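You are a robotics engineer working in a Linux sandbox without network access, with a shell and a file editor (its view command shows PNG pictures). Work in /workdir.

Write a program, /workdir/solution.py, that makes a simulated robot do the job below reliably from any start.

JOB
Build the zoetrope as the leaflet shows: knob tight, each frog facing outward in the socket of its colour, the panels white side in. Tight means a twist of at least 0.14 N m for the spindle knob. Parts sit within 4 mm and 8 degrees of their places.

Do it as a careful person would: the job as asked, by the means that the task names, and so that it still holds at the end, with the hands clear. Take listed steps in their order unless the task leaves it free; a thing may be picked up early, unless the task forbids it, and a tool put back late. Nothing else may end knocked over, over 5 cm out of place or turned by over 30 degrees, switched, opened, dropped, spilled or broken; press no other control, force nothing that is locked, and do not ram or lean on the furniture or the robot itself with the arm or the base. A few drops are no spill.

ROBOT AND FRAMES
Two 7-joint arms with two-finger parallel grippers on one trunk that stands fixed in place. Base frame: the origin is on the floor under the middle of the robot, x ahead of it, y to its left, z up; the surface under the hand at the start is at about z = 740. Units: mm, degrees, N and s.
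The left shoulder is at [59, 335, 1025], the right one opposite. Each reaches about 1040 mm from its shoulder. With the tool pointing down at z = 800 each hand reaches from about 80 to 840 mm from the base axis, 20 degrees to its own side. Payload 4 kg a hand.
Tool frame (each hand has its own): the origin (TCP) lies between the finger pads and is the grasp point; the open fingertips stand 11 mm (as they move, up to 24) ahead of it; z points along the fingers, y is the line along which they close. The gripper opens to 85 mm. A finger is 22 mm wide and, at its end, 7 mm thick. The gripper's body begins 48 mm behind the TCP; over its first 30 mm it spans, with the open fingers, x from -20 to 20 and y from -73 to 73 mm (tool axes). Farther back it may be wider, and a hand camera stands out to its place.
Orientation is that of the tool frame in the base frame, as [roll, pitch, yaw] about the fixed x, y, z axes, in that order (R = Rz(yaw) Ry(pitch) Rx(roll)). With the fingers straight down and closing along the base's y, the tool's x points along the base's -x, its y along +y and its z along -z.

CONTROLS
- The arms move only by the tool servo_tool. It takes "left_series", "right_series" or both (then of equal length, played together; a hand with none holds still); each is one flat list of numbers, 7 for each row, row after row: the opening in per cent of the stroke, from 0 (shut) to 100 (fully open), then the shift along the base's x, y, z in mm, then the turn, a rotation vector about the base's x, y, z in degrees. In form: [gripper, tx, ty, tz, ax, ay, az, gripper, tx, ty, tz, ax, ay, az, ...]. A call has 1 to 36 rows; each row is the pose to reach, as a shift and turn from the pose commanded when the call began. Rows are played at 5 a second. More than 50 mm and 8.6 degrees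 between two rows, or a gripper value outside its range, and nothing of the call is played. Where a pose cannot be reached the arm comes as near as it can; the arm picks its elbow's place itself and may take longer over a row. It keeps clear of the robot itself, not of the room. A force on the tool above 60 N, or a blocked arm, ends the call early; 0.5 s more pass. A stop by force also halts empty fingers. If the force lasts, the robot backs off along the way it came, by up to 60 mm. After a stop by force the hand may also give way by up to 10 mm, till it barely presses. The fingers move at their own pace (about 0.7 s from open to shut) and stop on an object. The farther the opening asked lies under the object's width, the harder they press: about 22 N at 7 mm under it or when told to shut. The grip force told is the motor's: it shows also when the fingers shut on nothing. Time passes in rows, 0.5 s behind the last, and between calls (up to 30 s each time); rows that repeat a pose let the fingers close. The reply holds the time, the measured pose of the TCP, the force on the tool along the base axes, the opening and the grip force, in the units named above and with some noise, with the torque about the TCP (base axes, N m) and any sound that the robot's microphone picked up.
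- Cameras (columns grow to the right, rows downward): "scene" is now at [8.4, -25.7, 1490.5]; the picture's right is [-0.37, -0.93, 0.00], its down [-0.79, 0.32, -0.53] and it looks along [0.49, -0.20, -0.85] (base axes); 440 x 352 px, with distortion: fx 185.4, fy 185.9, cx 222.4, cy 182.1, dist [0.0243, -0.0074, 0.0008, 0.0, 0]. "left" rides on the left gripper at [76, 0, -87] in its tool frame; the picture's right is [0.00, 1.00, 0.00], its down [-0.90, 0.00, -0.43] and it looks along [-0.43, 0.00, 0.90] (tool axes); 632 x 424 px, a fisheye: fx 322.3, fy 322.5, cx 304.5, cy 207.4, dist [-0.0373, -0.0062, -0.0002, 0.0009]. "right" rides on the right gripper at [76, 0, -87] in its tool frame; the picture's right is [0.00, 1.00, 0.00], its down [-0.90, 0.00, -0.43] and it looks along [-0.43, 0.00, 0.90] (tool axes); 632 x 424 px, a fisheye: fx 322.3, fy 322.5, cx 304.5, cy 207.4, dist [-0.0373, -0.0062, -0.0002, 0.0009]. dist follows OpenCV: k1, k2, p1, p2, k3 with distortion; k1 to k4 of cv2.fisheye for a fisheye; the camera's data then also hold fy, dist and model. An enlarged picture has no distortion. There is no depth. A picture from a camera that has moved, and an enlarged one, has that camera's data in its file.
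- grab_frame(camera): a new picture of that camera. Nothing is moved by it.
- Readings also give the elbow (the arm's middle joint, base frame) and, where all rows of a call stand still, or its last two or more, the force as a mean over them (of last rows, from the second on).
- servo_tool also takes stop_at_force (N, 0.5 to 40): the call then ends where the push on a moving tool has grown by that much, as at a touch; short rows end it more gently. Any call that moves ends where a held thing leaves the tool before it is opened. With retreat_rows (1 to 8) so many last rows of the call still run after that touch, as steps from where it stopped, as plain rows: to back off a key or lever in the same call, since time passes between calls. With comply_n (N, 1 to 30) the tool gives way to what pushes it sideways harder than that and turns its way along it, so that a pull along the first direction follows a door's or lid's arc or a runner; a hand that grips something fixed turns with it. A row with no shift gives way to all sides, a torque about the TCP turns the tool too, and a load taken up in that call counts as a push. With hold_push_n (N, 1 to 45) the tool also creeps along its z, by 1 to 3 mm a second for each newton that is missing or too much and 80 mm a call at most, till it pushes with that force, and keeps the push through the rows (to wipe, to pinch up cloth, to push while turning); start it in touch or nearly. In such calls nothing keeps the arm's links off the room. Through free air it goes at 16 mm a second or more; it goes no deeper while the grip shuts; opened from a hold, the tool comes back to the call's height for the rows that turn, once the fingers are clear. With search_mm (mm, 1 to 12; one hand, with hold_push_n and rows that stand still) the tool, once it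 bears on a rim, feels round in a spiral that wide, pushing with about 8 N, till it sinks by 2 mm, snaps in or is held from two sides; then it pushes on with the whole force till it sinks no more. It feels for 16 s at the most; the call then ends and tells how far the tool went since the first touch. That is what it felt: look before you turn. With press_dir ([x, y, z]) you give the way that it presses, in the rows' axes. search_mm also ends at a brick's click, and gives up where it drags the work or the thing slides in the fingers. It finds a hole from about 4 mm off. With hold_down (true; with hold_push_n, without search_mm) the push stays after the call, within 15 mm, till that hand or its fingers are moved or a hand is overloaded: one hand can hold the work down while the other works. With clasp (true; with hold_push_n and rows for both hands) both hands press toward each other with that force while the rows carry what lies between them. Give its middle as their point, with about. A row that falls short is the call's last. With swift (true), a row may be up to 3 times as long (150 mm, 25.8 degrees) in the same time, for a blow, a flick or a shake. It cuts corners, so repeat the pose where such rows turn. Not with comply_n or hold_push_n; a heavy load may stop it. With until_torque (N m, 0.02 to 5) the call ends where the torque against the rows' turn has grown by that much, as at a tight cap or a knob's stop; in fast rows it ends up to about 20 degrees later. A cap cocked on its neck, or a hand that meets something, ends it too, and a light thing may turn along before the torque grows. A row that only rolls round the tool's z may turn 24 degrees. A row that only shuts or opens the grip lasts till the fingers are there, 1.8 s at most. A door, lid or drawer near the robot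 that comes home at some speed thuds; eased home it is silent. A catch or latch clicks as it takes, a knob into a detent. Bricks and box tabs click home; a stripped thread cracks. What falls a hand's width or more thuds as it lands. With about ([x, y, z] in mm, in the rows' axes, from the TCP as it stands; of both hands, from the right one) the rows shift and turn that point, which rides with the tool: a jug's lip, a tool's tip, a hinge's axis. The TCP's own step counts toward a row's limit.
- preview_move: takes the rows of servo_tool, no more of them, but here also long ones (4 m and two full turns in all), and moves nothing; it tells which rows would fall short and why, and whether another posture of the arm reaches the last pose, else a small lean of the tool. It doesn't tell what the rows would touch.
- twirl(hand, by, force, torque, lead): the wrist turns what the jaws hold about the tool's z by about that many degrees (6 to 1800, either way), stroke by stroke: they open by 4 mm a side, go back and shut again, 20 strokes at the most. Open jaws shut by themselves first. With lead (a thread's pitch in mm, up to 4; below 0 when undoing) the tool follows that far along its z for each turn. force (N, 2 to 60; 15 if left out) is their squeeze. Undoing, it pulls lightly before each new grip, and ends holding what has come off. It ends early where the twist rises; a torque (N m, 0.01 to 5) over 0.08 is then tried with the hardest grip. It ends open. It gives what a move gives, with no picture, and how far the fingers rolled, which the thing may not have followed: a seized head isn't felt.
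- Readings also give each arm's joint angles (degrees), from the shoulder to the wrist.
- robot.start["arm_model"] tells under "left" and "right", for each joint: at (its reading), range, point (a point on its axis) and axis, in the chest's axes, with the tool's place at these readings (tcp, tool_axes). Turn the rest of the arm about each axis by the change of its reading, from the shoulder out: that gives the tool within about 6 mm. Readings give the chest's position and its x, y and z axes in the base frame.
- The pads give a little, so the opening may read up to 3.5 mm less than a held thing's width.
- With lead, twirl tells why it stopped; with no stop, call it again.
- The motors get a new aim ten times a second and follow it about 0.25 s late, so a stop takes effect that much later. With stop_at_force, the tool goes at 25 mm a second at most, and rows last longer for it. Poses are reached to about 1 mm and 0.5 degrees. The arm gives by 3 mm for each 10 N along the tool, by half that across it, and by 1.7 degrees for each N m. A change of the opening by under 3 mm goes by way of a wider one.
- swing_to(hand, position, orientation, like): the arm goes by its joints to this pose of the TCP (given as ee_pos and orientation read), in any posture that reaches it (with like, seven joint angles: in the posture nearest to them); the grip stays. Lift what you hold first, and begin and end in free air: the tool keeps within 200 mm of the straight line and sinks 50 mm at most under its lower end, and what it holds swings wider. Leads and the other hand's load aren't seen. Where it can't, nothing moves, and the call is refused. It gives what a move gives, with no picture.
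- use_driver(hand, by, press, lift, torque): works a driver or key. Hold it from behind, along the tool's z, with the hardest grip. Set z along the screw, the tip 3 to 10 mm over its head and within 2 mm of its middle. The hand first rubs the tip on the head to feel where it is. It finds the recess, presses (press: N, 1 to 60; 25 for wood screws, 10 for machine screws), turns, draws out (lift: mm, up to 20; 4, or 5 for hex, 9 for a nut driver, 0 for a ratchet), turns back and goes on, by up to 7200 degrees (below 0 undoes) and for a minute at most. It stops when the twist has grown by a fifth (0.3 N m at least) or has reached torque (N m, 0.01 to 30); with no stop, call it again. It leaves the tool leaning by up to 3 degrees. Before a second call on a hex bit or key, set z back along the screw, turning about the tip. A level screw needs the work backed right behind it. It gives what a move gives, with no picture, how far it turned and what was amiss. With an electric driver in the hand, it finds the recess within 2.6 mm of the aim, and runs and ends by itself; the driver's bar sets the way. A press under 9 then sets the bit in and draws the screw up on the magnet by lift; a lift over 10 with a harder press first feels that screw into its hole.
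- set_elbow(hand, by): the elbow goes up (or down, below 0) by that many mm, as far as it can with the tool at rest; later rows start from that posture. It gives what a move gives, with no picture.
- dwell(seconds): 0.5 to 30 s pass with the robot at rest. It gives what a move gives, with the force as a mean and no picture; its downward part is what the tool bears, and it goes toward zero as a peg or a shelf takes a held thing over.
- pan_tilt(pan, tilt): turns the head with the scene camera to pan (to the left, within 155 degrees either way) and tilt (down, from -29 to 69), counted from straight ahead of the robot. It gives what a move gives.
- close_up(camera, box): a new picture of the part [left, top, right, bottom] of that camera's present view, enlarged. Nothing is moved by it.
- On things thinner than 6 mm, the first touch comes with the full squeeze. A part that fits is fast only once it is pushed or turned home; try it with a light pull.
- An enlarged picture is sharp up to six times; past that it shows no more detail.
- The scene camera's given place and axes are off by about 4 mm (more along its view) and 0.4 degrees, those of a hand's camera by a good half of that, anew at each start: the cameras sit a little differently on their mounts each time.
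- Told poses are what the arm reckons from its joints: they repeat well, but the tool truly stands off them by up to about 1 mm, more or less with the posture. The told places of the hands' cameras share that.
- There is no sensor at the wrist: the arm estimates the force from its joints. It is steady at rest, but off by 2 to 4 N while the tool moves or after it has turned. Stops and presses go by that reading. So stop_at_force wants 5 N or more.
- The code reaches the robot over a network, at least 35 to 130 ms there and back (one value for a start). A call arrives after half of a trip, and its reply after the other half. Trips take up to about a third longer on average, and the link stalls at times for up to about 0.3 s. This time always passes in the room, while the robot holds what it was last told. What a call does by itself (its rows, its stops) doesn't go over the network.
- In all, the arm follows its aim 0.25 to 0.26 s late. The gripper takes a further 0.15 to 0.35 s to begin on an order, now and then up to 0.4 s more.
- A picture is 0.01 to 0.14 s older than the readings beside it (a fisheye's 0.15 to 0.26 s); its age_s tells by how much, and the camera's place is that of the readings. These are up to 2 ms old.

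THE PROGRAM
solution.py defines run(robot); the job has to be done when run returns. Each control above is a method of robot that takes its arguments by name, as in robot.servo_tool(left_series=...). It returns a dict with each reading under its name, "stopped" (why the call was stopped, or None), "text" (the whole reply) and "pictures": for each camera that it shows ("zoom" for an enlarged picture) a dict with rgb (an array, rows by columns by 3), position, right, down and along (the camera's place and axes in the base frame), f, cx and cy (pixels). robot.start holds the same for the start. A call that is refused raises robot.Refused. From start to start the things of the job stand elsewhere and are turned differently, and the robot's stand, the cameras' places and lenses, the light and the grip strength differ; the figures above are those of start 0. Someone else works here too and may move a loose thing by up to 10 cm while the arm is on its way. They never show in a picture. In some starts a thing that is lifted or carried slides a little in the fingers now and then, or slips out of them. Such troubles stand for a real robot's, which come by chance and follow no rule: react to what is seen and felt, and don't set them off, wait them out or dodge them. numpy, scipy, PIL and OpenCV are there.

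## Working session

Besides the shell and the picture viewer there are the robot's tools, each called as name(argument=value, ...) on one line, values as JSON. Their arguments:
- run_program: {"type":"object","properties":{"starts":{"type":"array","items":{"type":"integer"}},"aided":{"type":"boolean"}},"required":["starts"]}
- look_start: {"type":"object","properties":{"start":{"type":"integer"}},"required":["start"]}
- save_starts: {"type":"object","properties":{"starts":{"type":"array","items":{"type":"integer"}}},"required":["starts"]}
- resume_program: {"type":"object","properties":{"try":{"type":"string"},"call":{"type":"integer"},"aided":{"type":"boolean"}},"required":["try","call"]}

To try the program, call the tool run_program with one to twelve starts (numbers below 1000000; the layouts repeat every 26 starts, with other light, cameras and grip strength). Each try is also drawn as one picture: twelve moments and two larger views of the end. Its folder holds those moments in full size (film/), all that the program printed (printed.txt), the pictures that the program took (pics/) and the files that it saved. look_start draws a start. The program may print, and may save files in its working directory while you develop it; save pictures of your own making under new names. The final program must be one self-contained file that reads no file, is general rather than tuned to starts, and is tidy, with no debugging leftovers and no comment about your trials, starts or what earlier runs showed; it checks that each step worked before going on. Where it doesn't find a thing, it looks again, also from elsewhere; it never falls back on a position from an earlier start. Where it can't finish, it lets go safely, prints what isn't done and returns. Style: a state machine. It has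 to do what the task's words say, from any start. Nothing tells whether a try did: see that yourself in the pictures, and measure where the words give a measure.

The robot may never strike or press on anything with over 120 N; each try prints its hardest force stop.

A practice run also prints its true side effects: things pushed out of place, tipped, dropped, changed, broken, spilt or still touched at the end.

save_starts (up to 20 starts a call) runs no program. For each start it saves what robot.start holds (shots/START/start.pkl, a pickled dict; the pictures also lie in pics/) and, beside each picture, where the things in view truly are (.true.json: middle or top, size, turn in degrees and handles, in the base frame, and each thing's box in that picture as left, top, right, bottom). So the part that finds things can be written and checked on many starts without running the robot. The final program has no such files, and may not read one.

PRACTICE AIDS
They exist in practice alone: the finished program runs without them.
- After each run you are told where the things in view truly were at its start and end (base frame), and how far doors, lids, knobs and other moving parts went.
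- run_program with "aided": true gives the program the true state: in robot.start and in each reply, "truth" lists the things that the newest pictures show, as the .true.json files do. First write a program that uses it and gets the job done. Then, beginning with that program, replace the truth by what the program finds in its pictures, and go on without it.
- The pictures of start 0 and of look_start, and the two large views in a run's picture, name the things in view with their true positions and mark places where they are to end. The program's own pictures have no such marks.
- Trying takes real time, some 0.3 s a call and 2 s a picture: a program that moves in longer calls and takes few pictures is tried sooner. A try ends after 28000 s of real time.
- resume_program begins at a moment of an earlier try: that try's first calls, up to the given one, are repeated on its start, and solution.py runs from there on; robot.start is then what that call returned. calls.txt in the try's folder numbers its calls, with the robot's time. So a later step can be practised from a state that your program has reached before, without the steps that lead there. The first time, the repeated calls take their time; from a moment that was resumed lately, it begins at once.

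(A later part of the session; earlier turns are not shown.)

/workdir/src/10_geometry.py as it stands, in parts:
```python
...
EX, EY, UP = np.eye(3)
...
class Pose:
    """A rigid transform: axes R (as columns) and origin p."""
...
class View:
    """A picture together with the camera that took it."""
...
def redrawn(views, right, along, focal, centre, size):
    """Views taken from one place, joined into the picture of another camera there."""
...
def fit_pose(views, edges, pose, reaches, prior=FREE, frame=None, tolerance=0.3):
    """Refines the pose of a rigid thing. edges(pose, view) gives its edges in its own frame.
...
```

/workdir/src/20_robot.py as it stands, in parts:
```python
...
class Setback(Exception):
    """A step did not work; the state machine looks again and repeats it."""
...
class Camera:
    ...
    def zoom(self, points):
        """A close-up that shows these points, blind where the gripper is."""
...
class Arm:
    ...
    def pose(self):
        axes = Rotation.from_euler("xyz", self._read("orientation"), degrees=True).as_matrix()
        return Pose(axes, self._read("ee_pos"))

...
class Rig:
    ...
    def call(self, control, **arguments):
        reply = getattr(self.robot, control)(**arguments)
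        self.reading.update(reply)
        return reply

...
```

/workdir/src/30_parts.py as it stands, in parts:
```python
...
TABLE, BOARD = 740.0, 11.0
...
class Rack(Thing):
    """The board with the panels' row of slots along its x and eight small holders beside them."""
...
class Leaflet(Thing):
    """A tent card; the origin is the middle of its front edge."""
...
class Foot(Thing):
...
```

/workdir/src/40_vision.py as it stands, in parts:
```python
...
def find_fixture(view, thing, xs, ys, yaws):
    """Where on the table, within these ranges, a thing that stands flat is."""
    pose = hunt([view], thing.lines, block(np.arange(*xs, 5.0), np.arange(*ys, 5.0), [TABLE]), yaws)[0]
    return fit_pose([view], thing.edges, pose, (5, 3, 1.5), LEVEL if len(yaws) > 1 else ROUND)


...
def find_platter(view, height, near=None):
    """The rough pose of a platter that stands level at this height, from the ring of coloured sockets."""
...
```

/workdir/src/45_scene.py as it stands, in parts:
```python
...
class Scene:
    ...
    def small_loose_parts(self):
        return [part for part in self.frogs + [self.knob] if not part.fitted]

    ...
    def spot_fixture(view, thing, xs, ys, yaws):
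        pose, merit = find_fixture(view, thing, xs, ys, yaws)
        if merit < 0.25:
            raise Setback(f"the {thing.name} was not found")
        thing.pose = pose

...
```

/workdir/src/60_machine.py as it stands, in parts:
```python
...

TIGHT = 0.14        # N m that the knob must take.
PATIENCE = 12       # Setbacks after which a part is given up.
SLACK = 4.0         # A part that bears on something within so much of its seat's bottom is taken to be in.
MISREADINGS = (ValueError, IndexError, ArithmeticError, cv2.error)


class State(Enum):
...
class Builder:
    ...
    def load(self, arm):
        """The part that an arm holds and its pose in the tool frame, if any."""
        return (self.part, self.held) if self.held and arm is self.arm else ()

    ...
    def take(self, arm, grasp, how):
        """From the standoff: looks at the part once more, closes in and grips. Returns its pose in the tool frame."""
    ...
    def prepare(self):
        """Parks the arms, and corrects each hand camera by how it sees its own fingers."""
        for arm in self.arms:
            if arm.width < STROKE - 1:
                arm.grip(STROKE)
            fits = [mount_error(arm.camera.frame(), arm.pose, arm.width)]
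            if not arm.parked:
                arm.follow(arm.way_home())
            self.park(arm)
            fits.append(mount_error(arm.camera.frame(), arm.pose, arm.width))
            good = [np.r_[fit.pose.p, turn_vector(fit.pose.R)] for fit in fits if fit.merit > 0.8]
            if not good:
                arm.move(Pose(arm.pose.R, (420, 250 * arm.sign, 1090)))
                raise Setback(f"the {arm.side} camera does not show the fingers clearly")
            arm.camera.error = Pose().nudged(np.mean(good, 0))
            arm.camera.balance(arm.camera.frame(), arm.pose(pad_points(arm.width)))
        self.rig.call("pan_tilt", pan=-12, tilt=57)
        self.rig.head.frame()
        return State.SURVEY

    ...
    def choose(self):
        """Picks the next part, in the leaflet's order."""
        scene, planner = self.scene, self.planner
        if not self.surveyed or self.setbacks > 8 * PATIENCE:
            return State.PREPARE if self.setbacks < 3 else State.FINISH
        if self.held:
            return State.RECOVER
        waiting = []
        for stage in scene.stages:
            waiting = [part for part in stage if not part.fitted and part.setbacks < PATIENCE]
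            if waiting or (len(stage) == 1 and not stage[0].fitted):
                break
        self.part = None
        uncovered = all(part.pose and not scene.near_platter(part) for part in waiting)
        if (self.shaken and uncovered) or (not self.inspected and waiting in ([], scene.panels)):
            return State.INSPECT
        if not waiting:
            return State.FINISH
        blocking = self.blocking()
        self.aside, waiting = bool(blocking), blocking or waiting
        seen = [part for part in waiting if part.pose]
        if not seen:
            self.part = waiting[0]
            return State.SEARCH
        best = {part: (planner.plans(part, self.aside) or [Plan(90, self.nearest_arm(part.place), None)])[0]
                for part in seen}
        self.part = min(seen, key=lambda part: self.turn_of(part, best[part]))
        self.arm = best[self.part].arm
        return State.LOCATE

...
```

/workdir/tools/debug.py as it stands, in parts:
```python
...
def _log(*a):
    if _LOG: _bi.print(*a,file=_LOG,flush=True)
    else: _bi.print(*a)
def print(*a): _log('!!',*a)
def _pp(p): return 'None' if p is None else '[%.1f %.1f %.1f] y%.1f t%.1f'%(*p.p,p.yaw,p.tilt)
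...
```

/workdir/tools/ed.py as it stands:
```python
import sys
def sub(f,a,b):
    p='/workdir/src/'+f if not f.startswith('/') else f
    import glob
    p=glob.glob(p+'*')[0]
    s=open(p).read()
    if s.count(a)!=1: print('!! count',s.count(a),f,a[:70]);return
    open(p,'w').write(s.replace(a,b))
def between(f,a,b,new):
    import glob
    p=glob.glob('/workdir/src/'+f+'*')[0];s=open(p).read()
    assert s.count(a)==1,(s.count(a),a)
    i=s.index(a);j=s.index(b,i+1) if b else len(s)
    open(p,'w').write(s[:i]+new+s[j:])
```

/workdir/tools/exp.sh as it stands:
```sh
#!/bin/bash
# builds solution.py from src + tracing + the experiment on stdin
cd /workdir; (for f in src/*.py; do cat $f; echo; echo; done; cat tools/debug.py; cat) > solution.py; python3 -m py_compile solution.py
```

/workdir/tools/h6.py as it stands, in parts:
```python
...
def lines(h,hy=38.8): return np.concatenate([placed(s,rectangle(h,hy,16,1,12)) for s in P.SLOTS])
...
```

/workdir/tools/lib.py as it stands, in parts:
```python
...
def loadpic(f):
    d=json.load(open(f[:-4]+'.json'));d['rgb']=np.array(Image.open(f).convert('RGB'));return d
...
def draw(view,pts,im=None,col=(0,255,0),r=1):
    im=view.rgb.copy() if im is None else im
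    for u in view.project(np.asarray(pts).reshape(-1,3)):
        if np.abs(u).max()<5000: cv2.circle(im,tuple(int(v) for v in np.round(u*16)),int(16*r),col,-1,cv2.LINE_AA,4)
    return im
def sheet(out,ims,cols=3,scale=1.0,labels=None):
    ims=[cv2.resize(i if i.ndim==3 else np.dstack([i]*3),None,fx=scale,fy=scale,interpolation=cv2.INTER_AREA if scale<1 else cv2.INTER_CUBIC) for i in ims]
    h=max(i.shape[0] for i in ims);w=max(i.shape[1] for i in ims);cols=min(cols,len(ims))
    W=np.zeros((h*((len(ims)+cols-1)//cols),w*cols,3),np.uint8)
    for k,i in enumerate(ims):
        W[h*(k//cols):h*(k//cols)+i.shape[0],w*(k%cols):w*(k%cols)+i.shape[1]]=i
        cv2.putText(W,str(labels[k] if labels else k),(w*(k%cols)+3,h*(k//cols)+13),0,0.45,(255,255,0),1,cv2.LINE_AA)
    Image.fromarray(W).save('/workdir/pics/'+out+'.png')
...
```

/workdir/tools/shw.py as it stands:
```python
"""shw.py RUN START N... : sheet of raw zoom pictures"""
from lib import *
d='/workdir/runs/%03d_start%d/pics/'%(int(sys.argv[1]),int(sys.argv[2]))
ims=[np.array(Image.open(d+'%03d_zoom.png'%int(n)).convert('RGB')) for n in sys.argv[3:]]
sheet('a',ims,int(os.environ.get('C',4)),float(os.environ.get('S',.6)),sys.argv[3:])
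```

View /workdir/pics/a.png

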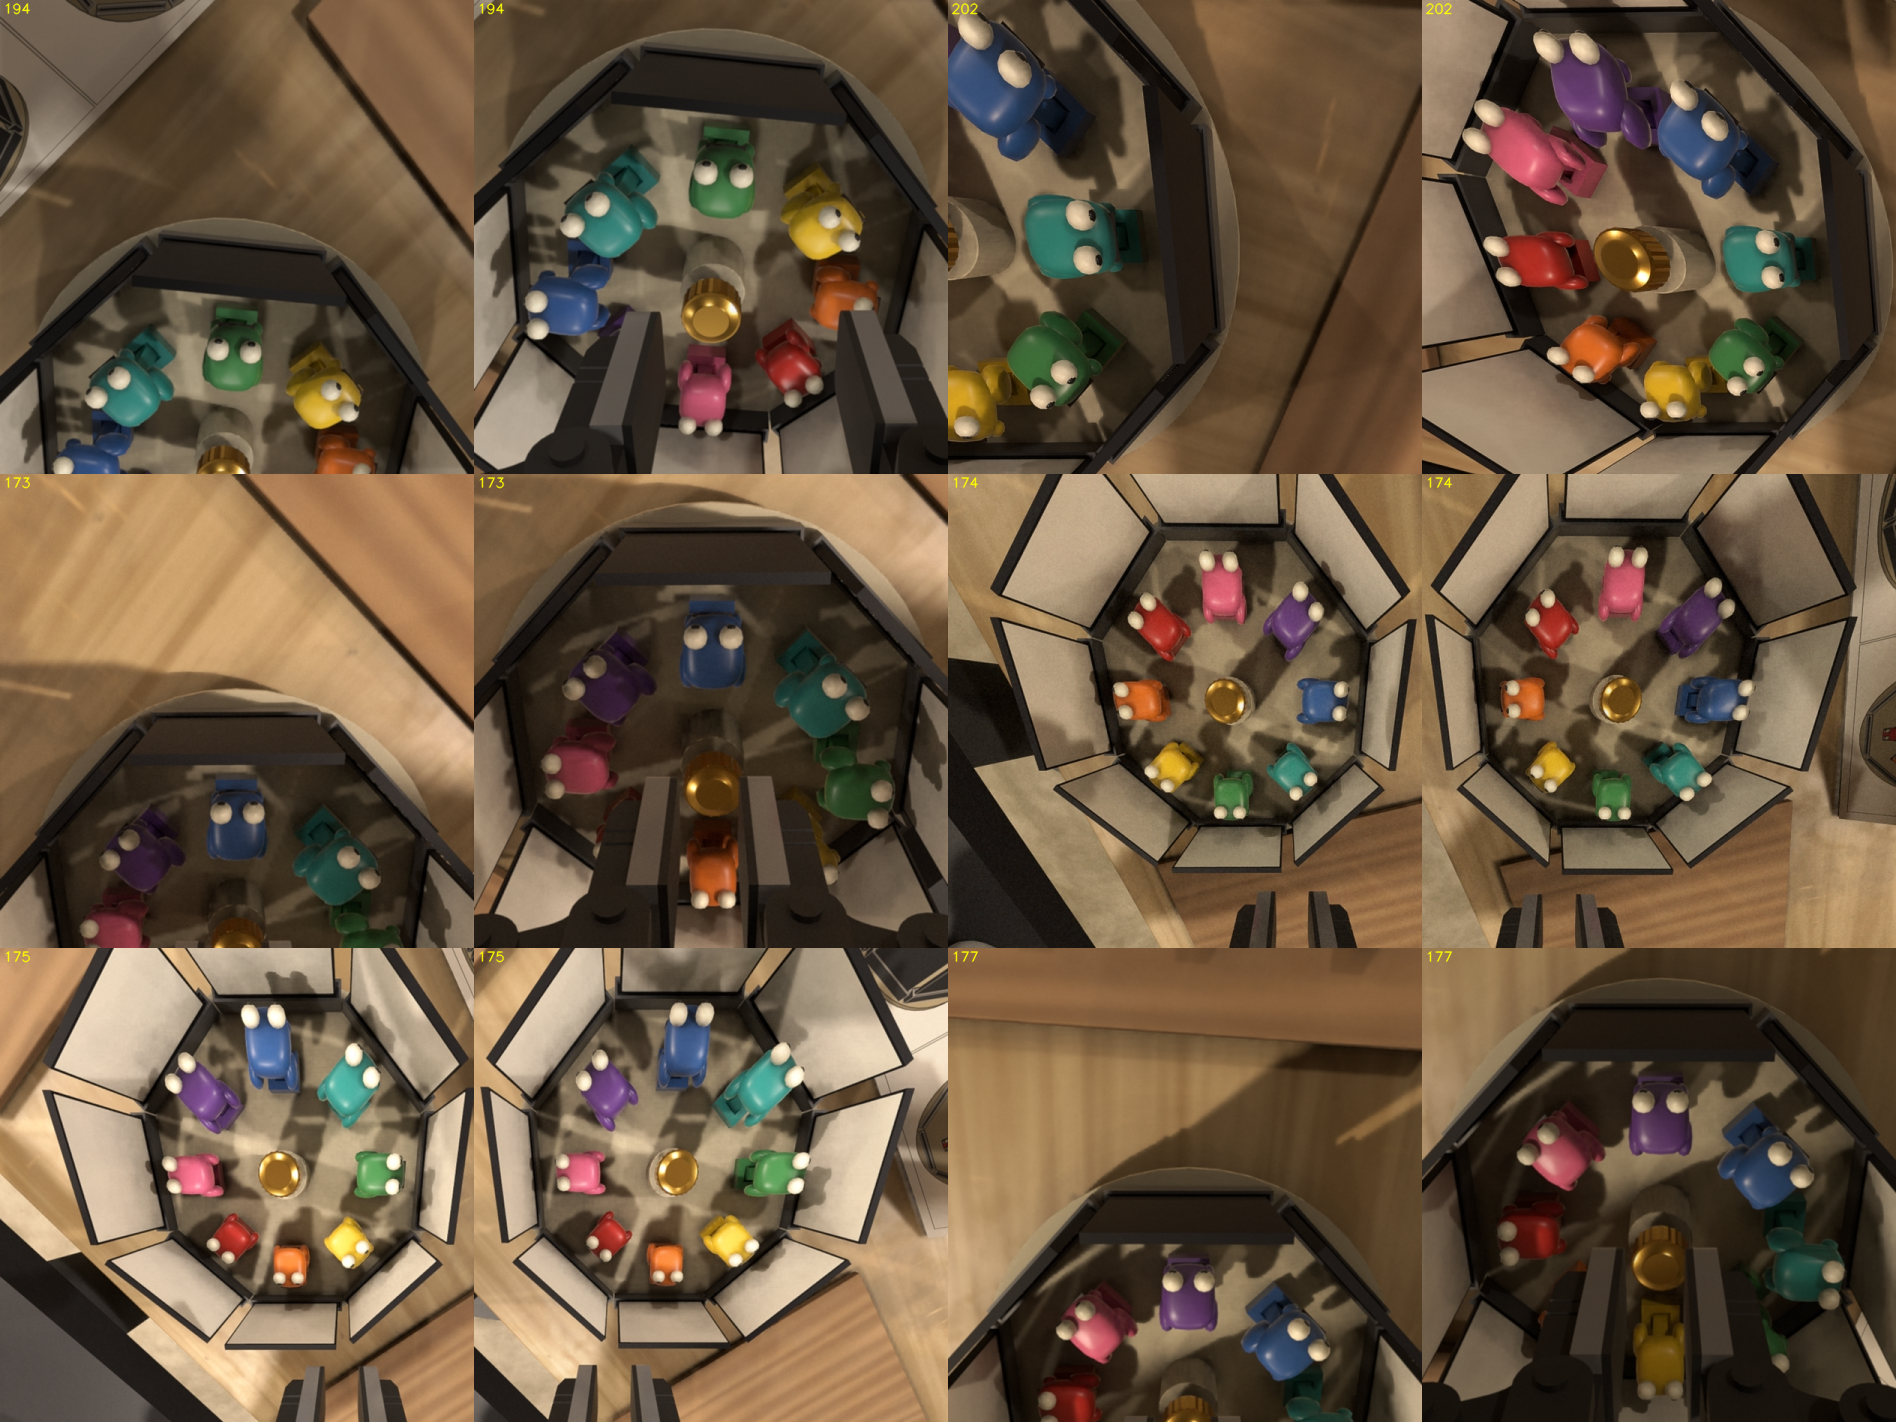

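View /workdir/pics/b.png

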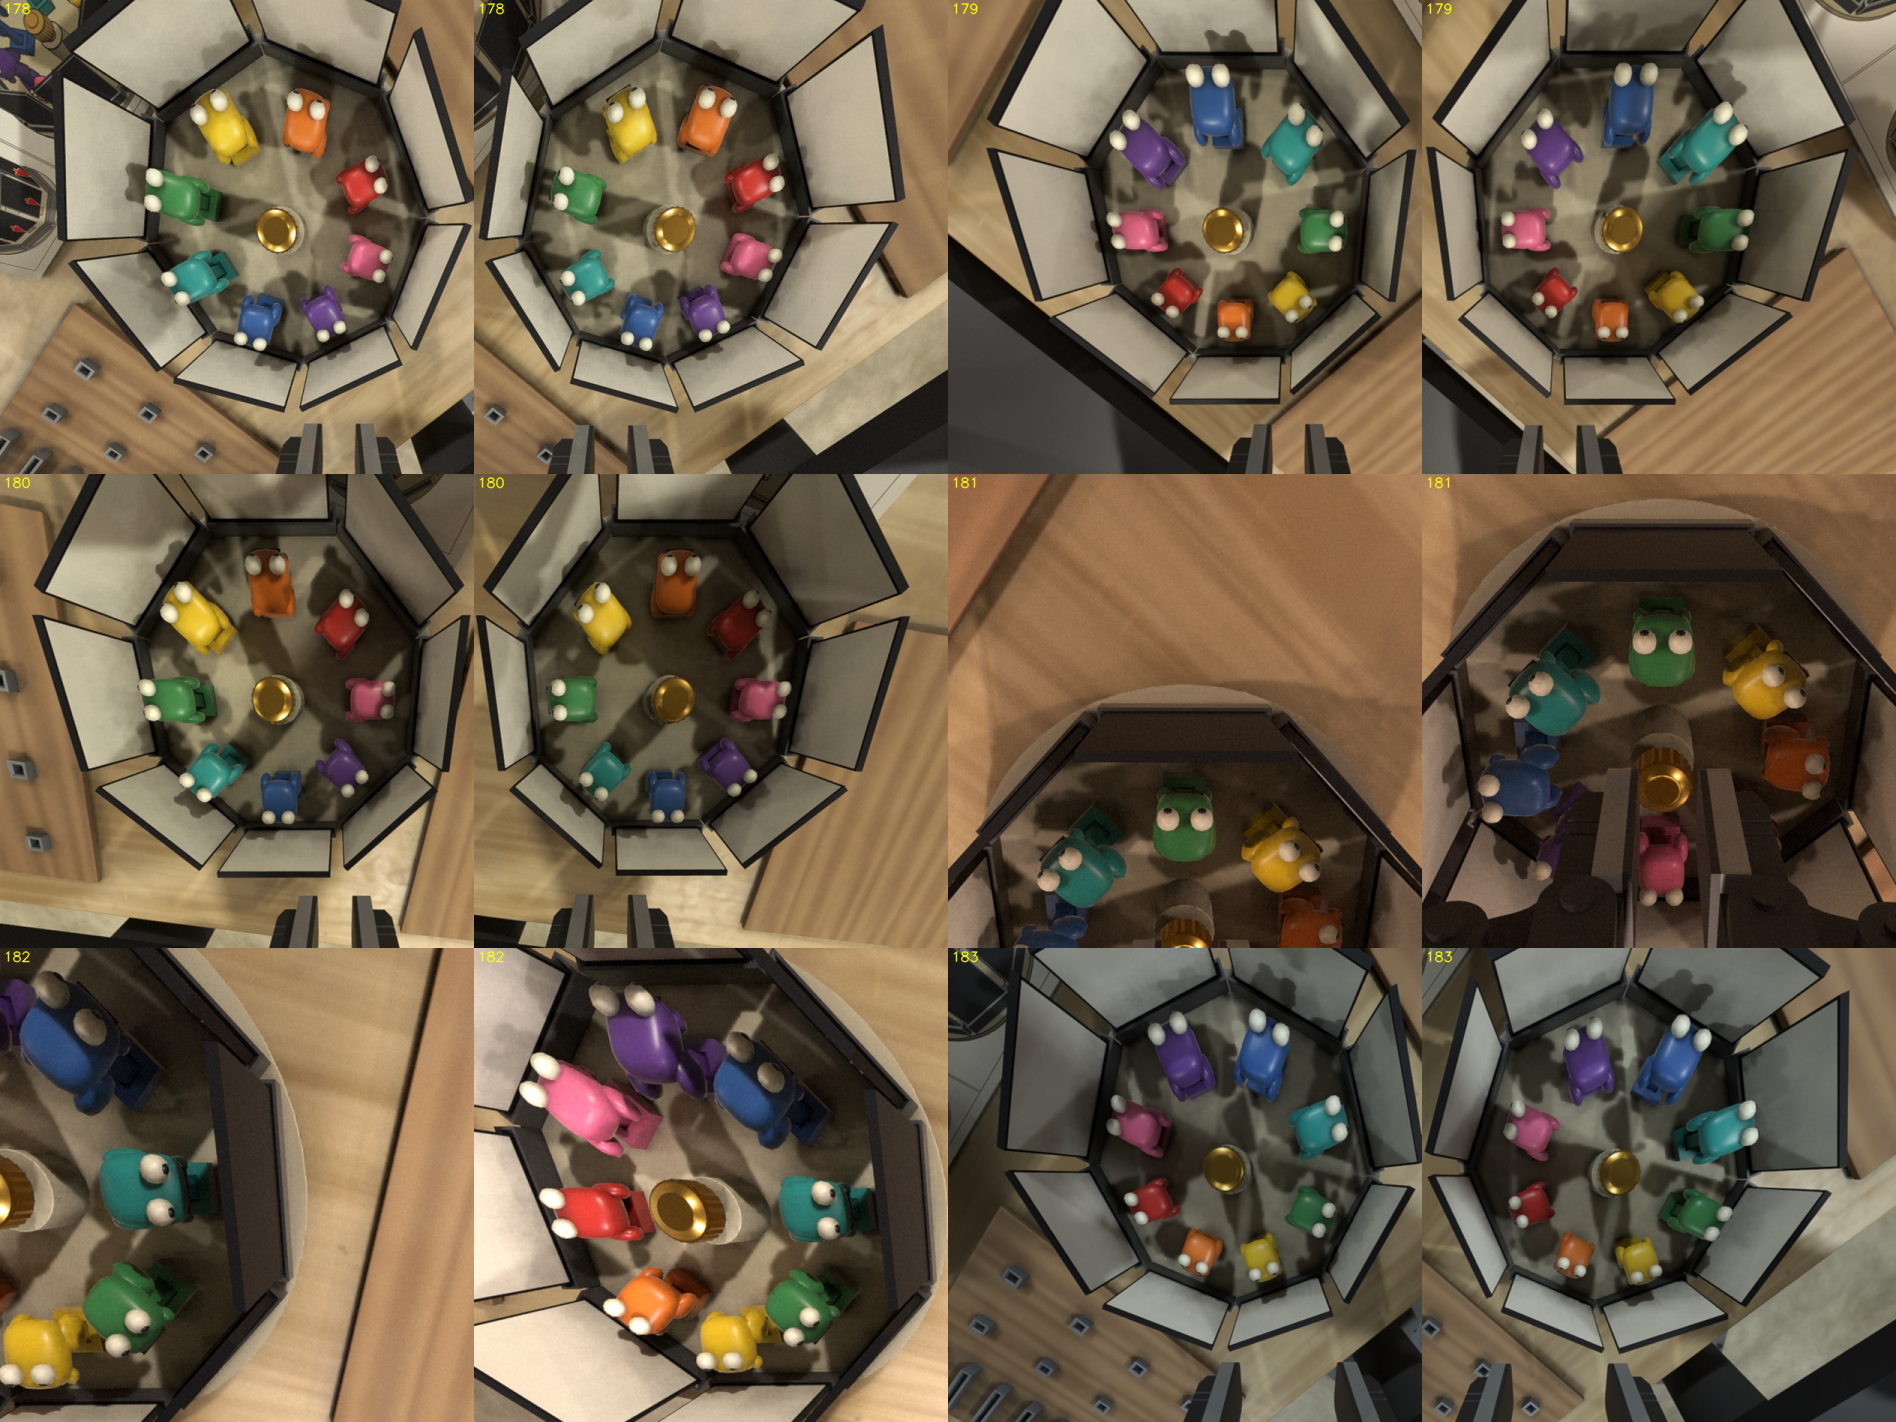

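```bash
cd /workdir/tools; cat > /tmp/m.py <<'E'
from lib import *
ims=[];lb=[]
for s in [194,202,173,177,181,182]:
    Z=sorted(glob.glob('/workdir/runs/039_start%d/pics/*zoom.png'%s),key=lambda f:int(os.path.basename(f).split('_')[0]))
    H=[f for f in Z[-14:] if 1075<json.load(open(f[:-4]+'.json'))['position'][2]<1092]
    print(s,[(os.path.basename(f)[:-9],round(json.load(open(f[:-4]+'.json'))['position'][2])) for f in Z[-10:]])
    for f in H[-2:]: ims.append(np.array(Image.open(f).convert('RGB')));lb.append('%d %s'%(s,os.path.basename(f)))
sheet('a',ims,4,.75,lb)
E
PYTHONPATH=$PYTHONPATH:. python3 /tmp/m.py
cat > /tmp/n.py <<'E'
from lib import *
from multiprocessing import Pool
def tops(d):
    Z=sorted(glob.glob(d+'/pics/*zoom.png'),key=lambda f:int(os.path.basename(f).split('_')[0]))
    n=3 if d.endswith('039_start194') else 1
    for k in range(n):
        tiles=[View(loadpic(f),Pose(),np.array((1.11,1,.87))) for f in Z[9*k+1:9*k+9]];x,y,z=tiles[0].pose.p
        yield View(loadpic(Z[9*k])),redrawn(tiles,-EY,-UP,z-TABLE,(620-y,950-x),(1470,820))
def one(d):
    out=[]
    for front,top in tops(d):
        r=find_fixture(top,Rack(),(300,700),(40,480),np.arange(-10,11,2));f=find_fixture(top,Foot(),(230,750),(-450,200),[0]);l=find_fixture(front,Leaflet(),(480,900),(-450,200),np.arange(-20,21,2.5))
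        out.append('%s rack %.2f %s y%.1f foot %.2f leaf %.2f'%(d[-12:],r.merit,r.pose.p.round(),r.pose.yaw,f.merit,l.merit))
        if d.endswith('194'): Image.fromarray(draw(top,r.pose(Rack.lines[:,0]))).save('/workdir/pics/c.png')
    return '\n'.join(out)
for o in Pool(2).imap(one,sorted(glob.glob('/workdir/runs/03[369]_*'))[::-1]): print(o,flush=True)
E
PYTHONPATH=$PYTHONPATH:. timeout 300 python3 /tmp/n.py
```

```text
194 [('771', 1000), ('773', 958), ('774', 958), ('782', 973), ('783', 973), ('788', 1082), ('790', 1082), ('793', 1074), ('796', 1073), ('797', 1073)]
202 [('718', 1023), ('720', 981), ('721', 981), ('730', 997), ('731', 997), ('734', 1083), ('736', 1083), ('739', 1064), ('741', 1065), ('742', 1065)]
173 [('986', 1040), ('988', 998), ('989', 998), ('997', 1017), ('998', 1017), ('1001', 1081), ('1003', 1081), ('1007', 1074), ('1009', 1074), ('1010', 1074)]
177 [('885', 1040), ('887', 1004), ('888', 1004), ('896', 1022), ('897', 1022), ('901', 1082), ('903', 1083), ('908', 1074), ('910', 1075), ('911', 1075)]
181 [('654', 1042), ('656', 999), ('657', 999), ('665', 1018), ('666', 1018), ('669', 1081), ('671', 1081), ('674', 1068), ('676', 1069), ('677', 1069)]
182 [('921', 1082), ('924', 1074), ('926', 1075), ('927', 1076), ('930', 1064), ('932', 1066), ('933', 1066), ('937', 1066), ('939', 1065), ('940', 1065)]
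039_start202 rack 0.45 [381. 302. 740.] y1.4 foot 0.72 leaf 0.50
039_start194 rack 0.26 [566. 311. 740.] y0.0 foot 0.64 leaf 0.55
039_start194 rack 0.25 [565. 311. 740.] y-0.1 foot 0.57 leaf 0.48
039_start194 rack 0.25 [566. 310. 740.] y0.1 foot 0.70 leaf 0.52
039_start183 rack 0.63 [551. 311. 740.] y0.2 foot 0.88 leaf 1.00
039_start182 rack 0.57 [501. 151. 740.] y-0.1 foot 0.88 leaf 0.97
039_start181 rack 0.45 [505. 364. 740.] y0.2 foot 0.64 leaf 0.53
039_start180 rack 0.47 [449. 157. 740.] y-0.3 foot 0.80 leaf 0.66
039_start179 rack 0.64 [413. 272. 740.] y-0.3 foot 0.89 leaf 1.00
039_start178 rack 0.57 [509. 307. 740.] y0.0 foot 0.76 leaf 0.97
039_start177 rack 0.44 [406. 250. 740.] y0.2 foot 0.64 leaf 0.64
039_start175 rack 0.62 [449. 327. 740.] y2.0 foot 0.83 leaf 1.00
039_start174 rack 0.62 [505. 322. 740.] y0.6 foot 0.84 leaf 0.97
039_start173 rack 0.55 [459. 306. 740.] y-0.2 foot 0.56 leaf 1.00
036_start176 rack 0.51 [383. 301. 740.] y1.3 foot 0.86 leaf 0.88
036_start172 rack 0.52 [405. 158. 740.] y0.2 foot 0.71 leaf 0.72
036_start171 rack 0.44 [550. 160. 740.] y0.3 foot 0.82 leaf 1.00
036_start170 rack 0.47 [517. 328. 740.] y-0.6 foot 0.72 leaf 0.50
036_start169 rack 0.33 [555. 367. 740.] y0.9 foot 0.69 leaf 0.53
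036_start168 rack 0.53 [552. 307. 740.] y0.1 foot 0.77 leaf 0.84
036_start167 rack 0.41 [511. 215. 740.] y-0.3 foot 0.74 leaf 0.50
036_start166 rack 0.49 [448. 160. 740.] y-0.2 foot 0.89 leaf 0.86
036_start165 rack 0.30 [491. 300. 740.] y0.5 foot 0.78 leaf 0.52
036_start164 rack 0.33 [480. 183. 740.] y-2.1 foot 0.58 leaf 0.69
036_start163 rack 0.56 [410. 251. 740.] y2.2 foot 0.87 leaf 1.00
036_start162 rack 0.61 [499. 357. 740.] y0.2 foot 0.76 leaf 1.00
033_start161 rack 0.52 [462. 158. 740.] y0.0 foot 0.74 leaf 0.73
033_start160 rack 0.32 [565. 364. 740.] y0.3 foot 0.63 leaf 0.64
033_start159 rack 0.36 [556. 262. 740.] y0.0 foot 0.62 leaf 0.56
033_start158 rack 0.52 [412. 262. 740.] y-0.4 foot 0.76 leaf 0.61
033_start157 rack 0.45 [552. 310. 740.] y0.2 foot 0.79 leaf 0.69
033_start156 rack 0.53 [502. 156. 740.] y-0.1 foot 0.95 leaf 1.00
033_start155 rack 0.41 [510. 347. 740.] y0.4 foot 0.75 leaf 1.00
033_start154 rack 0.57 [453. 162. 740.] y0.1 foot 0.75 leaf 0.94
033_start153 rack 0.45 [404. 273. 740.] y0.3 foot 0.61 leaf 0.66
033_start152 rack 0.51 [496. 306. 740.] y-0.1 foot 0.55 leaf 0.81
033_start151 rack 0.32 [400. 262. 740.] y0.3 foot 0.66 leaf 0.70
033_start150 rack 0.44 [377. 296. 740.] y1.7 foot 0.72 leaf 0.94
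```

View /workdir/pics/a.png

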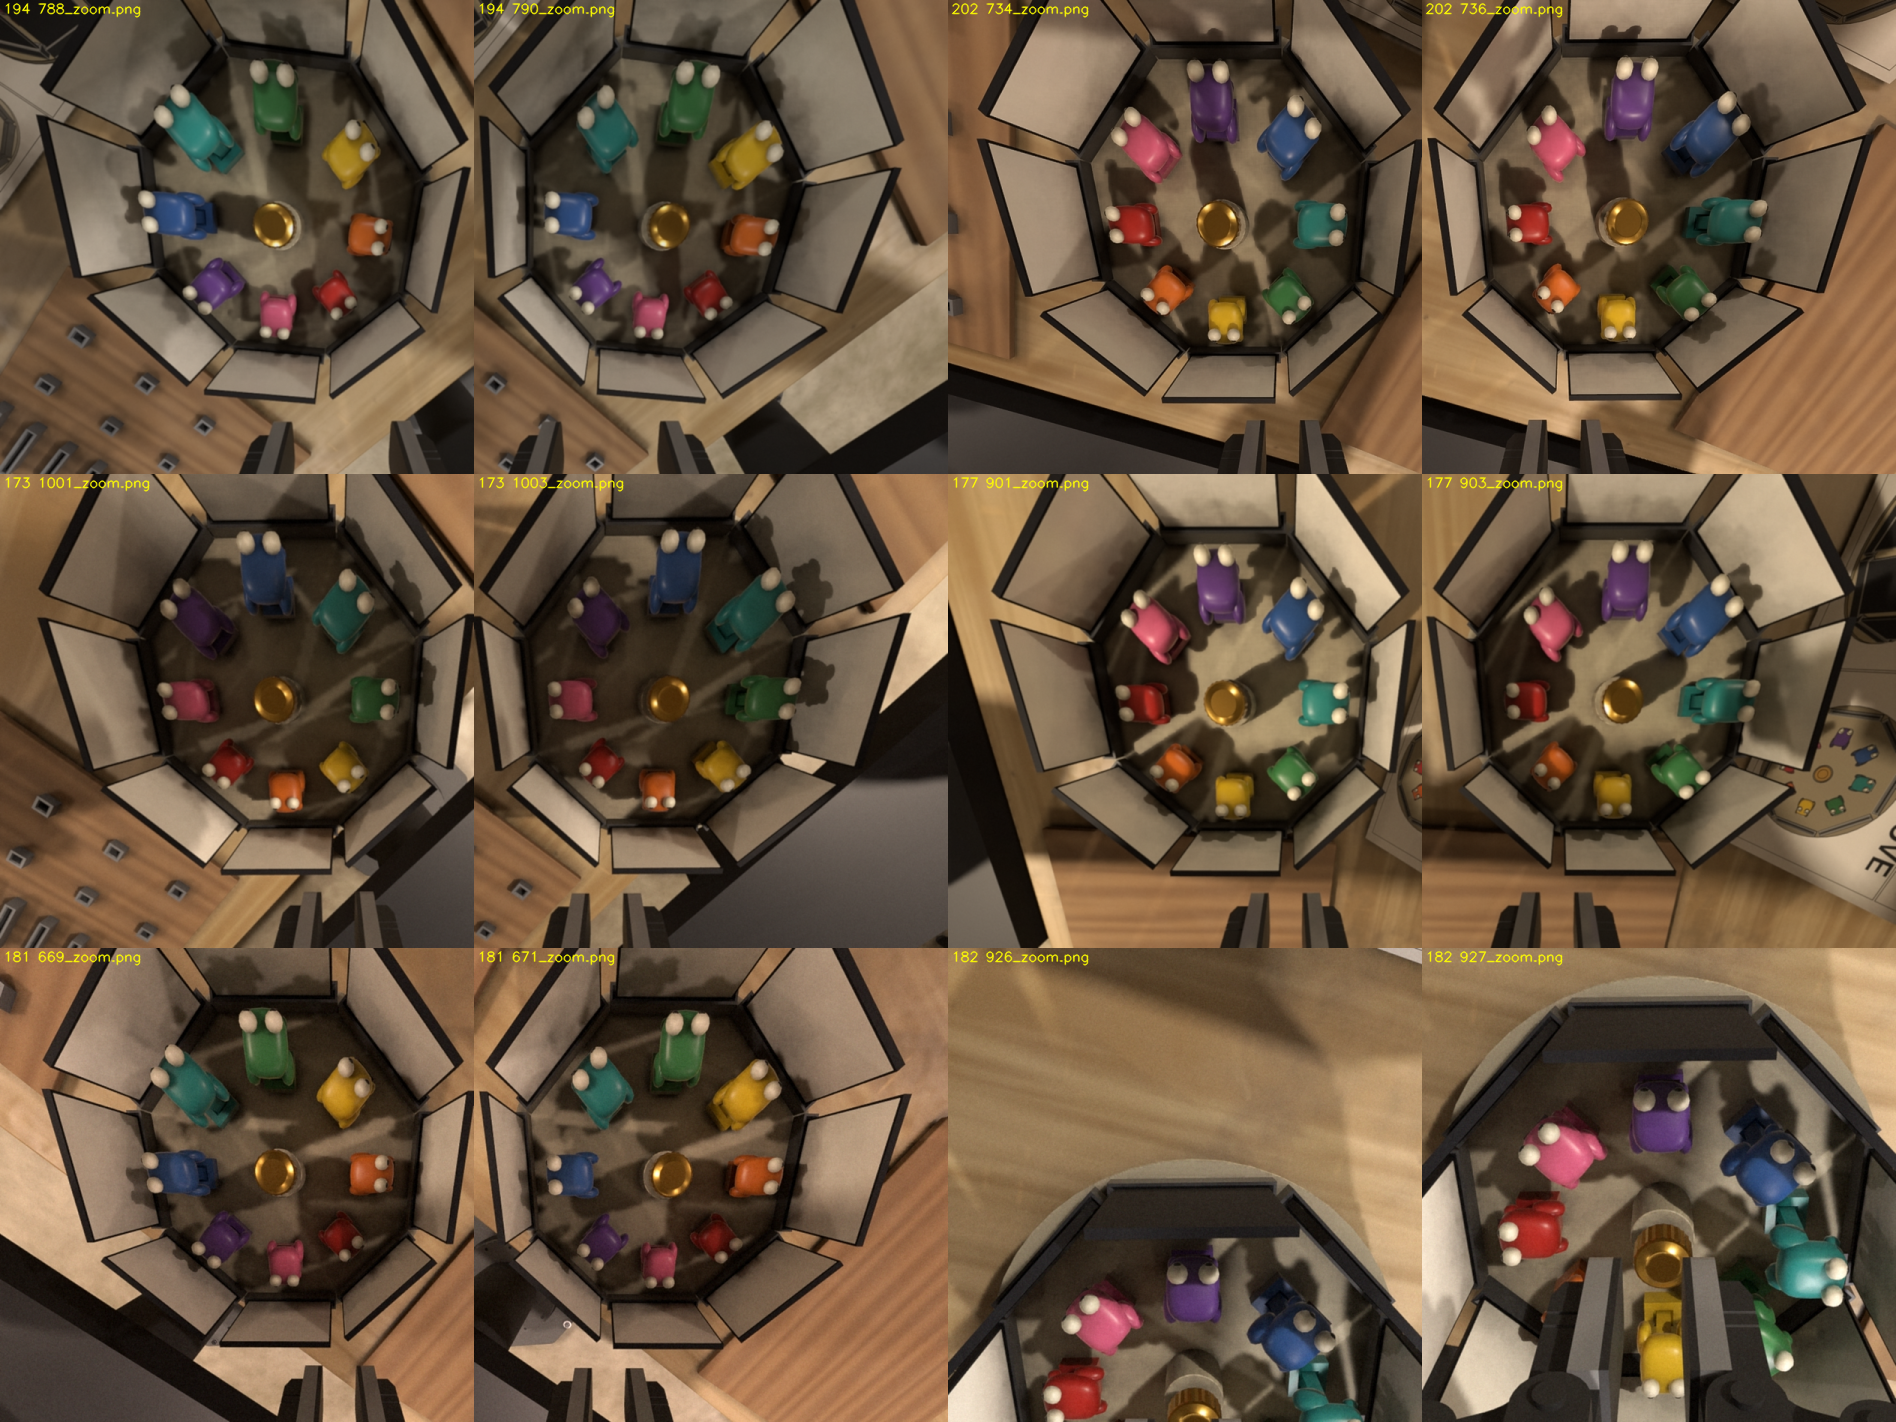

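View /workdir/pics/c.png

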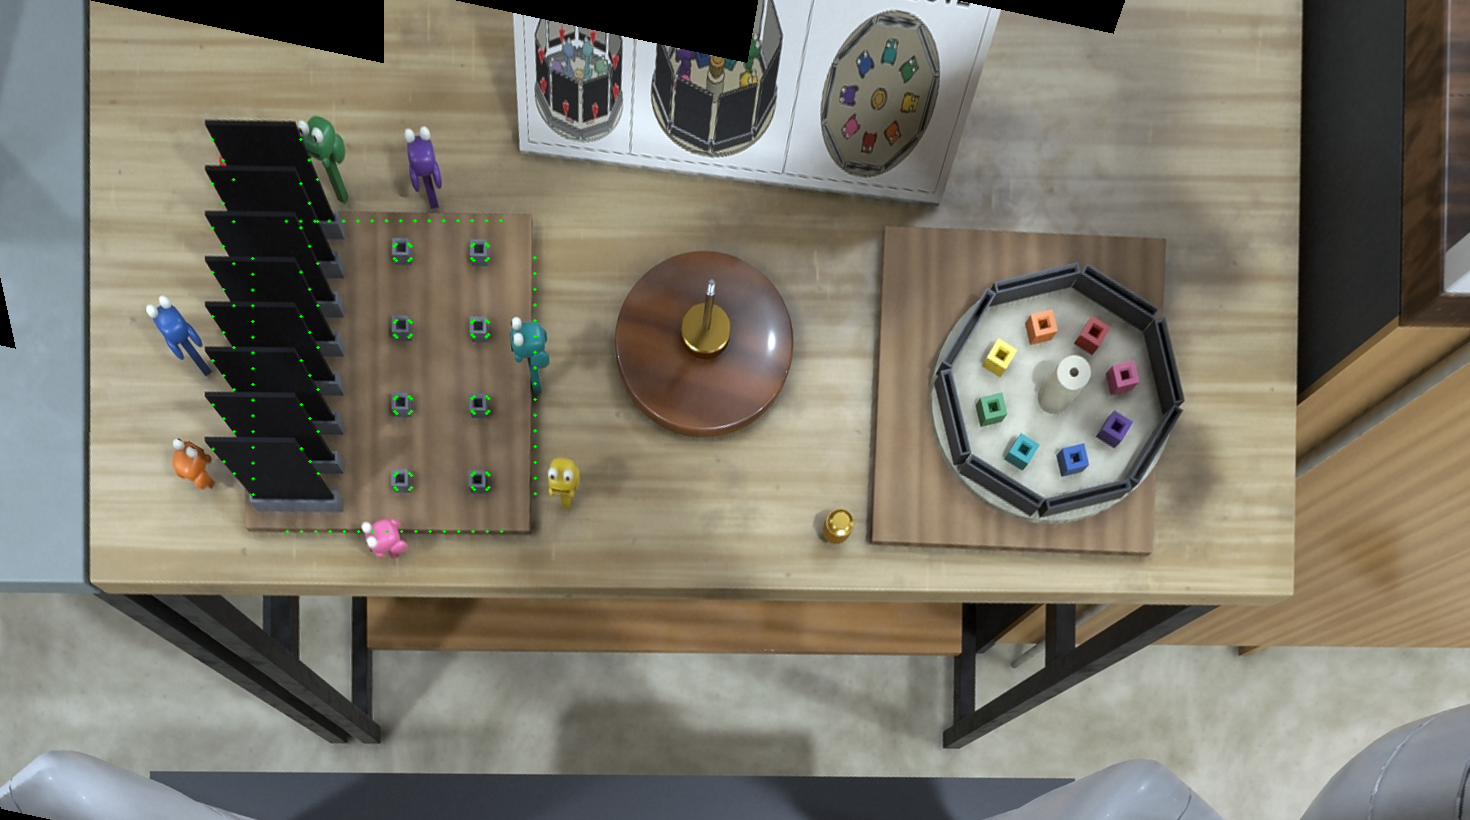

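```bash
cd /workdir/tools; C=2 S=0.9 python3 shw.py 39 182 919 921; grep -n "^LEVEL\|^ROUND\|^FREE" ../src/*.py; cat > /tmp/n.py <<'E'
from lib import *
from multiprocessing import Pool
def one(a):
    d,dz=a;d='/workdir/runs/'+d
    Z=sorted(glob.glob(d+'/pics/*zoom.png'),key=lambda f:int(os.path.basename(f).split('_')[0]))
    e=Pose(p=(0,0,dz));c=np.array((1.11,1,.87))
    tiles=[View(loadpic(f),e,c) for f in Z[1:9]];x,y,z=tiles[0].pose.p
    front,top=View(loadpic(Z[0]),e,c),redrawn(tiles,-EY,-UP,z-TABLE,(620-y,950-x),(1470,820))
    R=Rack();r=find_fixture(top,R,(300,700),(40,480),np.arange(-10,11,2));f=find_fixture(top,Foot(),(230,750),(-450,200),[0]);l=find_fixture(front,Leaflet(),(480,900),(-450,200),np.arange(-20,21,2.5))
    p=find_platter(top,TABLE+BOARD)
    r2=fit_pose([top],R.edges,r.pose,(8,5,3,1.5),(0,0,0,30,30,0));l2=fit_pose([front],Leaflet().edges,l.pose,(8,5,3,1.5),(0,0,0,30,30,0))
    return '%s %d rack %.2f %s free %.2f %s foot %.2f leaf %.2f %s free %.2f platter %.2f %s'%(d[-8:],dz,r.merit,r.pose.p.round(),r2.merit,r2.pose.p.round(),f.merit,l.merit,l.pose.p.round(),l2.merit,p.merit,p.pose.p.round())
J=[('039_start194',z) for z in(-16,-8,0,16,32,48)]+[('036_start165',z) for z in(-16,0,16)]+[('033_start151',z) for z in(-16,0,16)]
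for o in Pool(2).imap(one,J): print(o,flush=True)
E
PYTHONPATH=$PYTHONPATH:. timeout 200 python3 /tmp/n.py
```

```text
../src/10_geometry.py:378:ROUND = (0, 0, 30, 30, 30, 30)
../src/10_geometry.py:379:LEVEL = (0, 0, 30, 30, 30, 0)
../src/10_geometry.py:382:FREE = (0.02,) * 6
start194 -16 rack 0.24 [569. 319. 740.] free 0.61 [558. 313. 759.] foot 0.51 leaf 0.80 [ 778. -114.  740.] free 0.80 platter 0.91 [ 537. -426.  751.]
start194 -8 rack 0.40 [568. 316. 740.] free 0.65 [562. 312. 753.] foot 0.54 leaf 0.75 [ 775. -113.  740.] free 1.00 platter 0.90 [ 536. -423.  751.]
start194 0 rack 0.26 [566. 311. 740.] free 0.65 [566. 311. 746.] foot 0.64 leaf 0.56 [ 773. -109.  740.] free 1.00 platter 0.88 [ 535. -420.  751.]
start194 16 rack 0.35 [570. 306. 740.] free 0.62 [575. 310. 733.] foot 0.71 leaf 0.50 [ 767. -111.  740.] free 1.00 platter 0.83 [ 534. -414.  751.]
start194 32 rack 0.30 [565. 296. 740.] free 0.46 [574. 301. 730.] foot 0.67 leaf 0.58 [ 762. -115.  740.] free 1.00 platter 0.72 [ 536. -407.  751.]
start194 48 rack 0.24 [566. 290. 740.] free 0.44 [582. 299. 717.] foot 0.49 leaf 0.56 [ 727. -120.  740.] free 0.67 platter 0.65 [ 535. -400.  751.]
start165 -16 rack 0.32 [490. 307. 740.] free 0.49 [485. 304. 752.] foot 0.52 leaf 0.70 [726. -23. 740.] free 0.88 platter 0.96 [ 484. -498.  751.]
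start165 0 rack 0.30 [491. 300. 740.] free 0.61 [491. 301. 746.] foot 0.78 leaf 0.50 [709. -32. 740.] free 0.95 platter 0.96 [ 484. -492.  751.]
start165 16 rack 0.41 [496. 296. 740.] free 0.63 [499. 299. 732.] foot 0.86 leaf 0.48 [702. -36. 740.] free 0.95 platter 0.94 [ 483. -485.  751.]
start151 -16 rack 0.36 [395. 265. 740.] free 0.38 [392. 265. 748.] foot 0.55 leaf 0.67 [637. -51. 740.] free 0.69 platter 0.97 [ 367. -508.  751.]
start151 0 rack 0.32 [400. 262. 740.] free 0.57 [396. 259. 751.] foot 0.66 leaf 0.45 [618. -62. 740.] free 1.00 platter 0.99 [ 369. -502.  751.]
start151 16 rack 0.46 [402. 255. 740.] free 0.57 [405. 258. 738.] foot 0.88 leaf 1.00 [612. -61. 740.] free 1.00 platter 0.98 [ 371. -496.  751.]
```

View /workdir/pics/a.png

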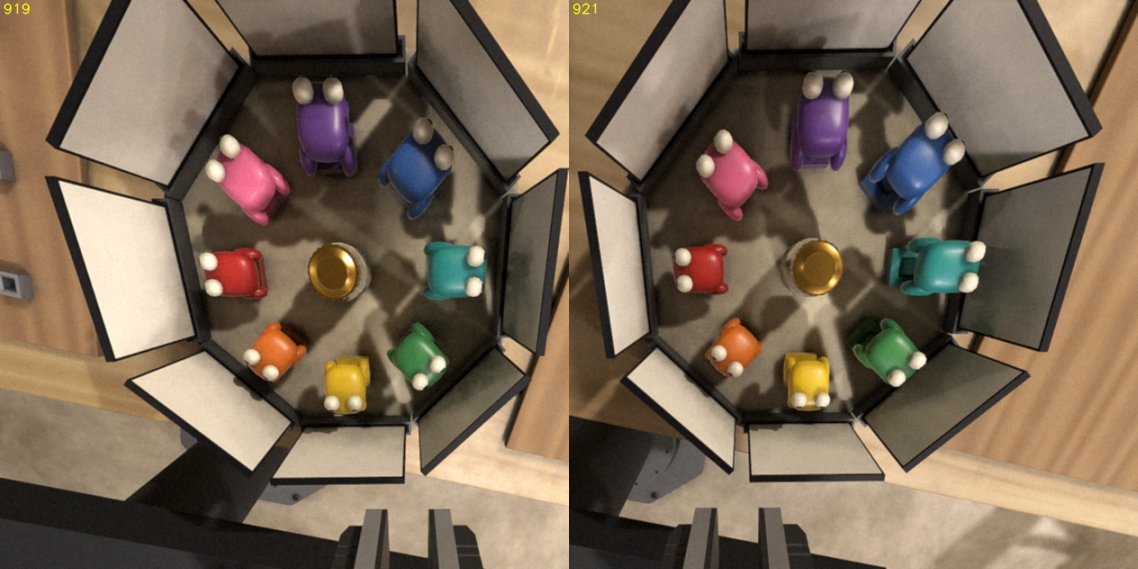

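```bash
cd /workdir/tools; sed -n 374,384p ../src/10*.py; cat > /tmp/e.py <<'E'
from ed import *
sub('10',"LEVEL = (0, 0, 30, 30, 30, 0)\n","LEVEL = (0, 0, 30, 30, 30, 0)\nAFLOAT = (0, 0, 0, 30, 30, 0)\n")
sub('45','''        pose, merit = find_fixture(view, thing, xs, ys, yaws)
        if merit < 0.25:
''','''        """Finds a thing with the head camera, to which the table may seem a little higher or lower than it is."""
        pose, merit = find_fixture(view, thing, xs, ys, yaws)
        if merit < 0.25 and fit_pose([view], thing.edges, pose, (8, 5, 3, 1.5), AFLOAT).merit < 0.3:
''')
sub('60','self.rig.call("pan_tilt", pan=-12, tilt=57)','self.rig.call("pan_tilt", pan=PANS[self.setbacks], tilt=57)')
sub('60','return State.PREPARE if self.setbacks < 3 else State.FINISH','return State.PREPARE if self.setbacks < len(PANS) else State.FINISH')
sub('60','''TIGHT = 0.14        # N m that the knob must take.
PATIENCE = 12       # Setbacks after which a part is given up.
SLACK = 4.0         # A part that bears on something within so much of its seat's bottom is taken to be in.
''','''TIGHT = 0.14                # N m that the knob must take.
PATIENCE = 12               # Setbacks after which a part is given up.
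SLACK = 4.0                 # A part that bears on something within so much of its seat's bottom is taken to be in.
PANS = (-12, -5, -19, -12)  # Where the head turns for each attempt to survey the table.
''')
E
PYTHONPATH=$PYTHONPATH:. python3 /tmp/e.py
./exp.sh <<'E'
class _B2(_Builder):
    def survey(b):
        r=super().survey();sc=b.scene
        _log('SURVEYED',b.setbacks,*[t.name+_pp(t.pose) for t in(sc.leaflet,sc.foot,sc.rack,sc.board,sc.platter)],sum(bool(p.pose) for p in sc.small_loose_parts()))
        if b.setbacks<2: b.surveyed=False;raise Setback('injected')
        return State.DONE
_Builder=_B2
E
```

```text
Fit = namedtuple("Fit", "pose merit")

ROUND = (0, 0, 30, 30, 30, 30)
LEVEL = (0, 0, 30, 30, 30, 0)
STANDING = (0, 0, 0.1, 30, 30, 0)
STIFF = (0.3, 0.3, 0.3, 0.1, 0.1, 0.1)
FREE = (0.02,) * 6
```

resume_program(try="039_start194", call=1)

```text
start 194: the program ran to its end; ended at 166 s after 95 calls; force stops 0; side effects: none; picture: runs/040_start194/film.png
truly, at the start (base frame, mm): zoetrope foot middle [585.0, -85.0, 781.0], turned -106.0 degrees; zoetrope platter middle [532.0, -429.0, 771.0], turned 59.0 degrees; hopping frog middle [735.0, 364.0, 761.0], turned 32.0 degrees; drum panel middle [422.0, 310.0, 801.0], turned -90.0 degrees; hopping frog middle [449.0, 403.0, 767.0], turned 60.0 degrees; drum panel middle [460.0, 310.0, 801.0], turned -90.0 degrees; hopping frog middle [431.0, 50.0, 773.0], turned -96.0 degrees; drum panel middle [498.0, 310.0, 801.0], turned -90.0 degrees; hopping frog middle [731.0, 273.0, 777.0], turned -116.0 degrees; drum panel middle [536.0, 310.0, 801.0], turned -90.0 degrees; hopping frog middle [546.0, 80.0, 779.0], turned -174.0 degrees; drum panel middle [574.0, 310.0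, 801.0], turned -90.0 degrees; hopping frog middle [560.0, 407.0, 776.0], turned 125.0 degrees; drum panel middle [612.0, 310.0, 801.0], turned -90.0 degrees; hopping frog middle [726.0, 183.0, 770.0], turned 99.0 degrees; drum panel middle [650.0, 310.0, 801.0], turned -90.0 degrees
truly, at the end (base frame, mm): zoetrope foot middle [585.0, -85.0, 781.0], turned -106.0 degrees; zoetrope platter middle [532.0, -429.0, 771.0], turned 59.0 degrees; hopping frog middle [735.0, 364.0, 761.0], turned 32.0 degrees; drum panel middle [422.0, 310.0, 801.0], turned -90.0 degrees; hopping frog middle [449.0, 403.0, 767.0], turned 60.0 degrees; drum panel middle [460.0, 310.0, 801.0], turned -90.0 degrees; hopping frog middle [431.0, 50.0, 773.0], turned -96.0 degrees; drum panel middle [498.0, 310.0, 801.0], turned -90.0 degrees; hopping frog middle [731.0, 273.0, 777.0], turned -116.0 degrees; drum panel middle [536.0, 310.0, 801.0], turned -90.0 degrees; hopping frog middle [546.0, 80.0, 779.0], turned -174.0 degrees; drum panel middle [574.0, 310.0, 801.0], turned -90.0 degrees; hopping frog middle [560.0, 407.0, 776.0], turned 125.0 degrees; drum panel middle [612.0, 310.0, 801.0], turned -90.0 degrees; hopping frog middle [726.0, 183.0, 770.0], turned 99.0 degrees; drum panel middle [650.0, 310.0, 801.0], turned -90.0 degrees
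0 fitted surv: surv:
```

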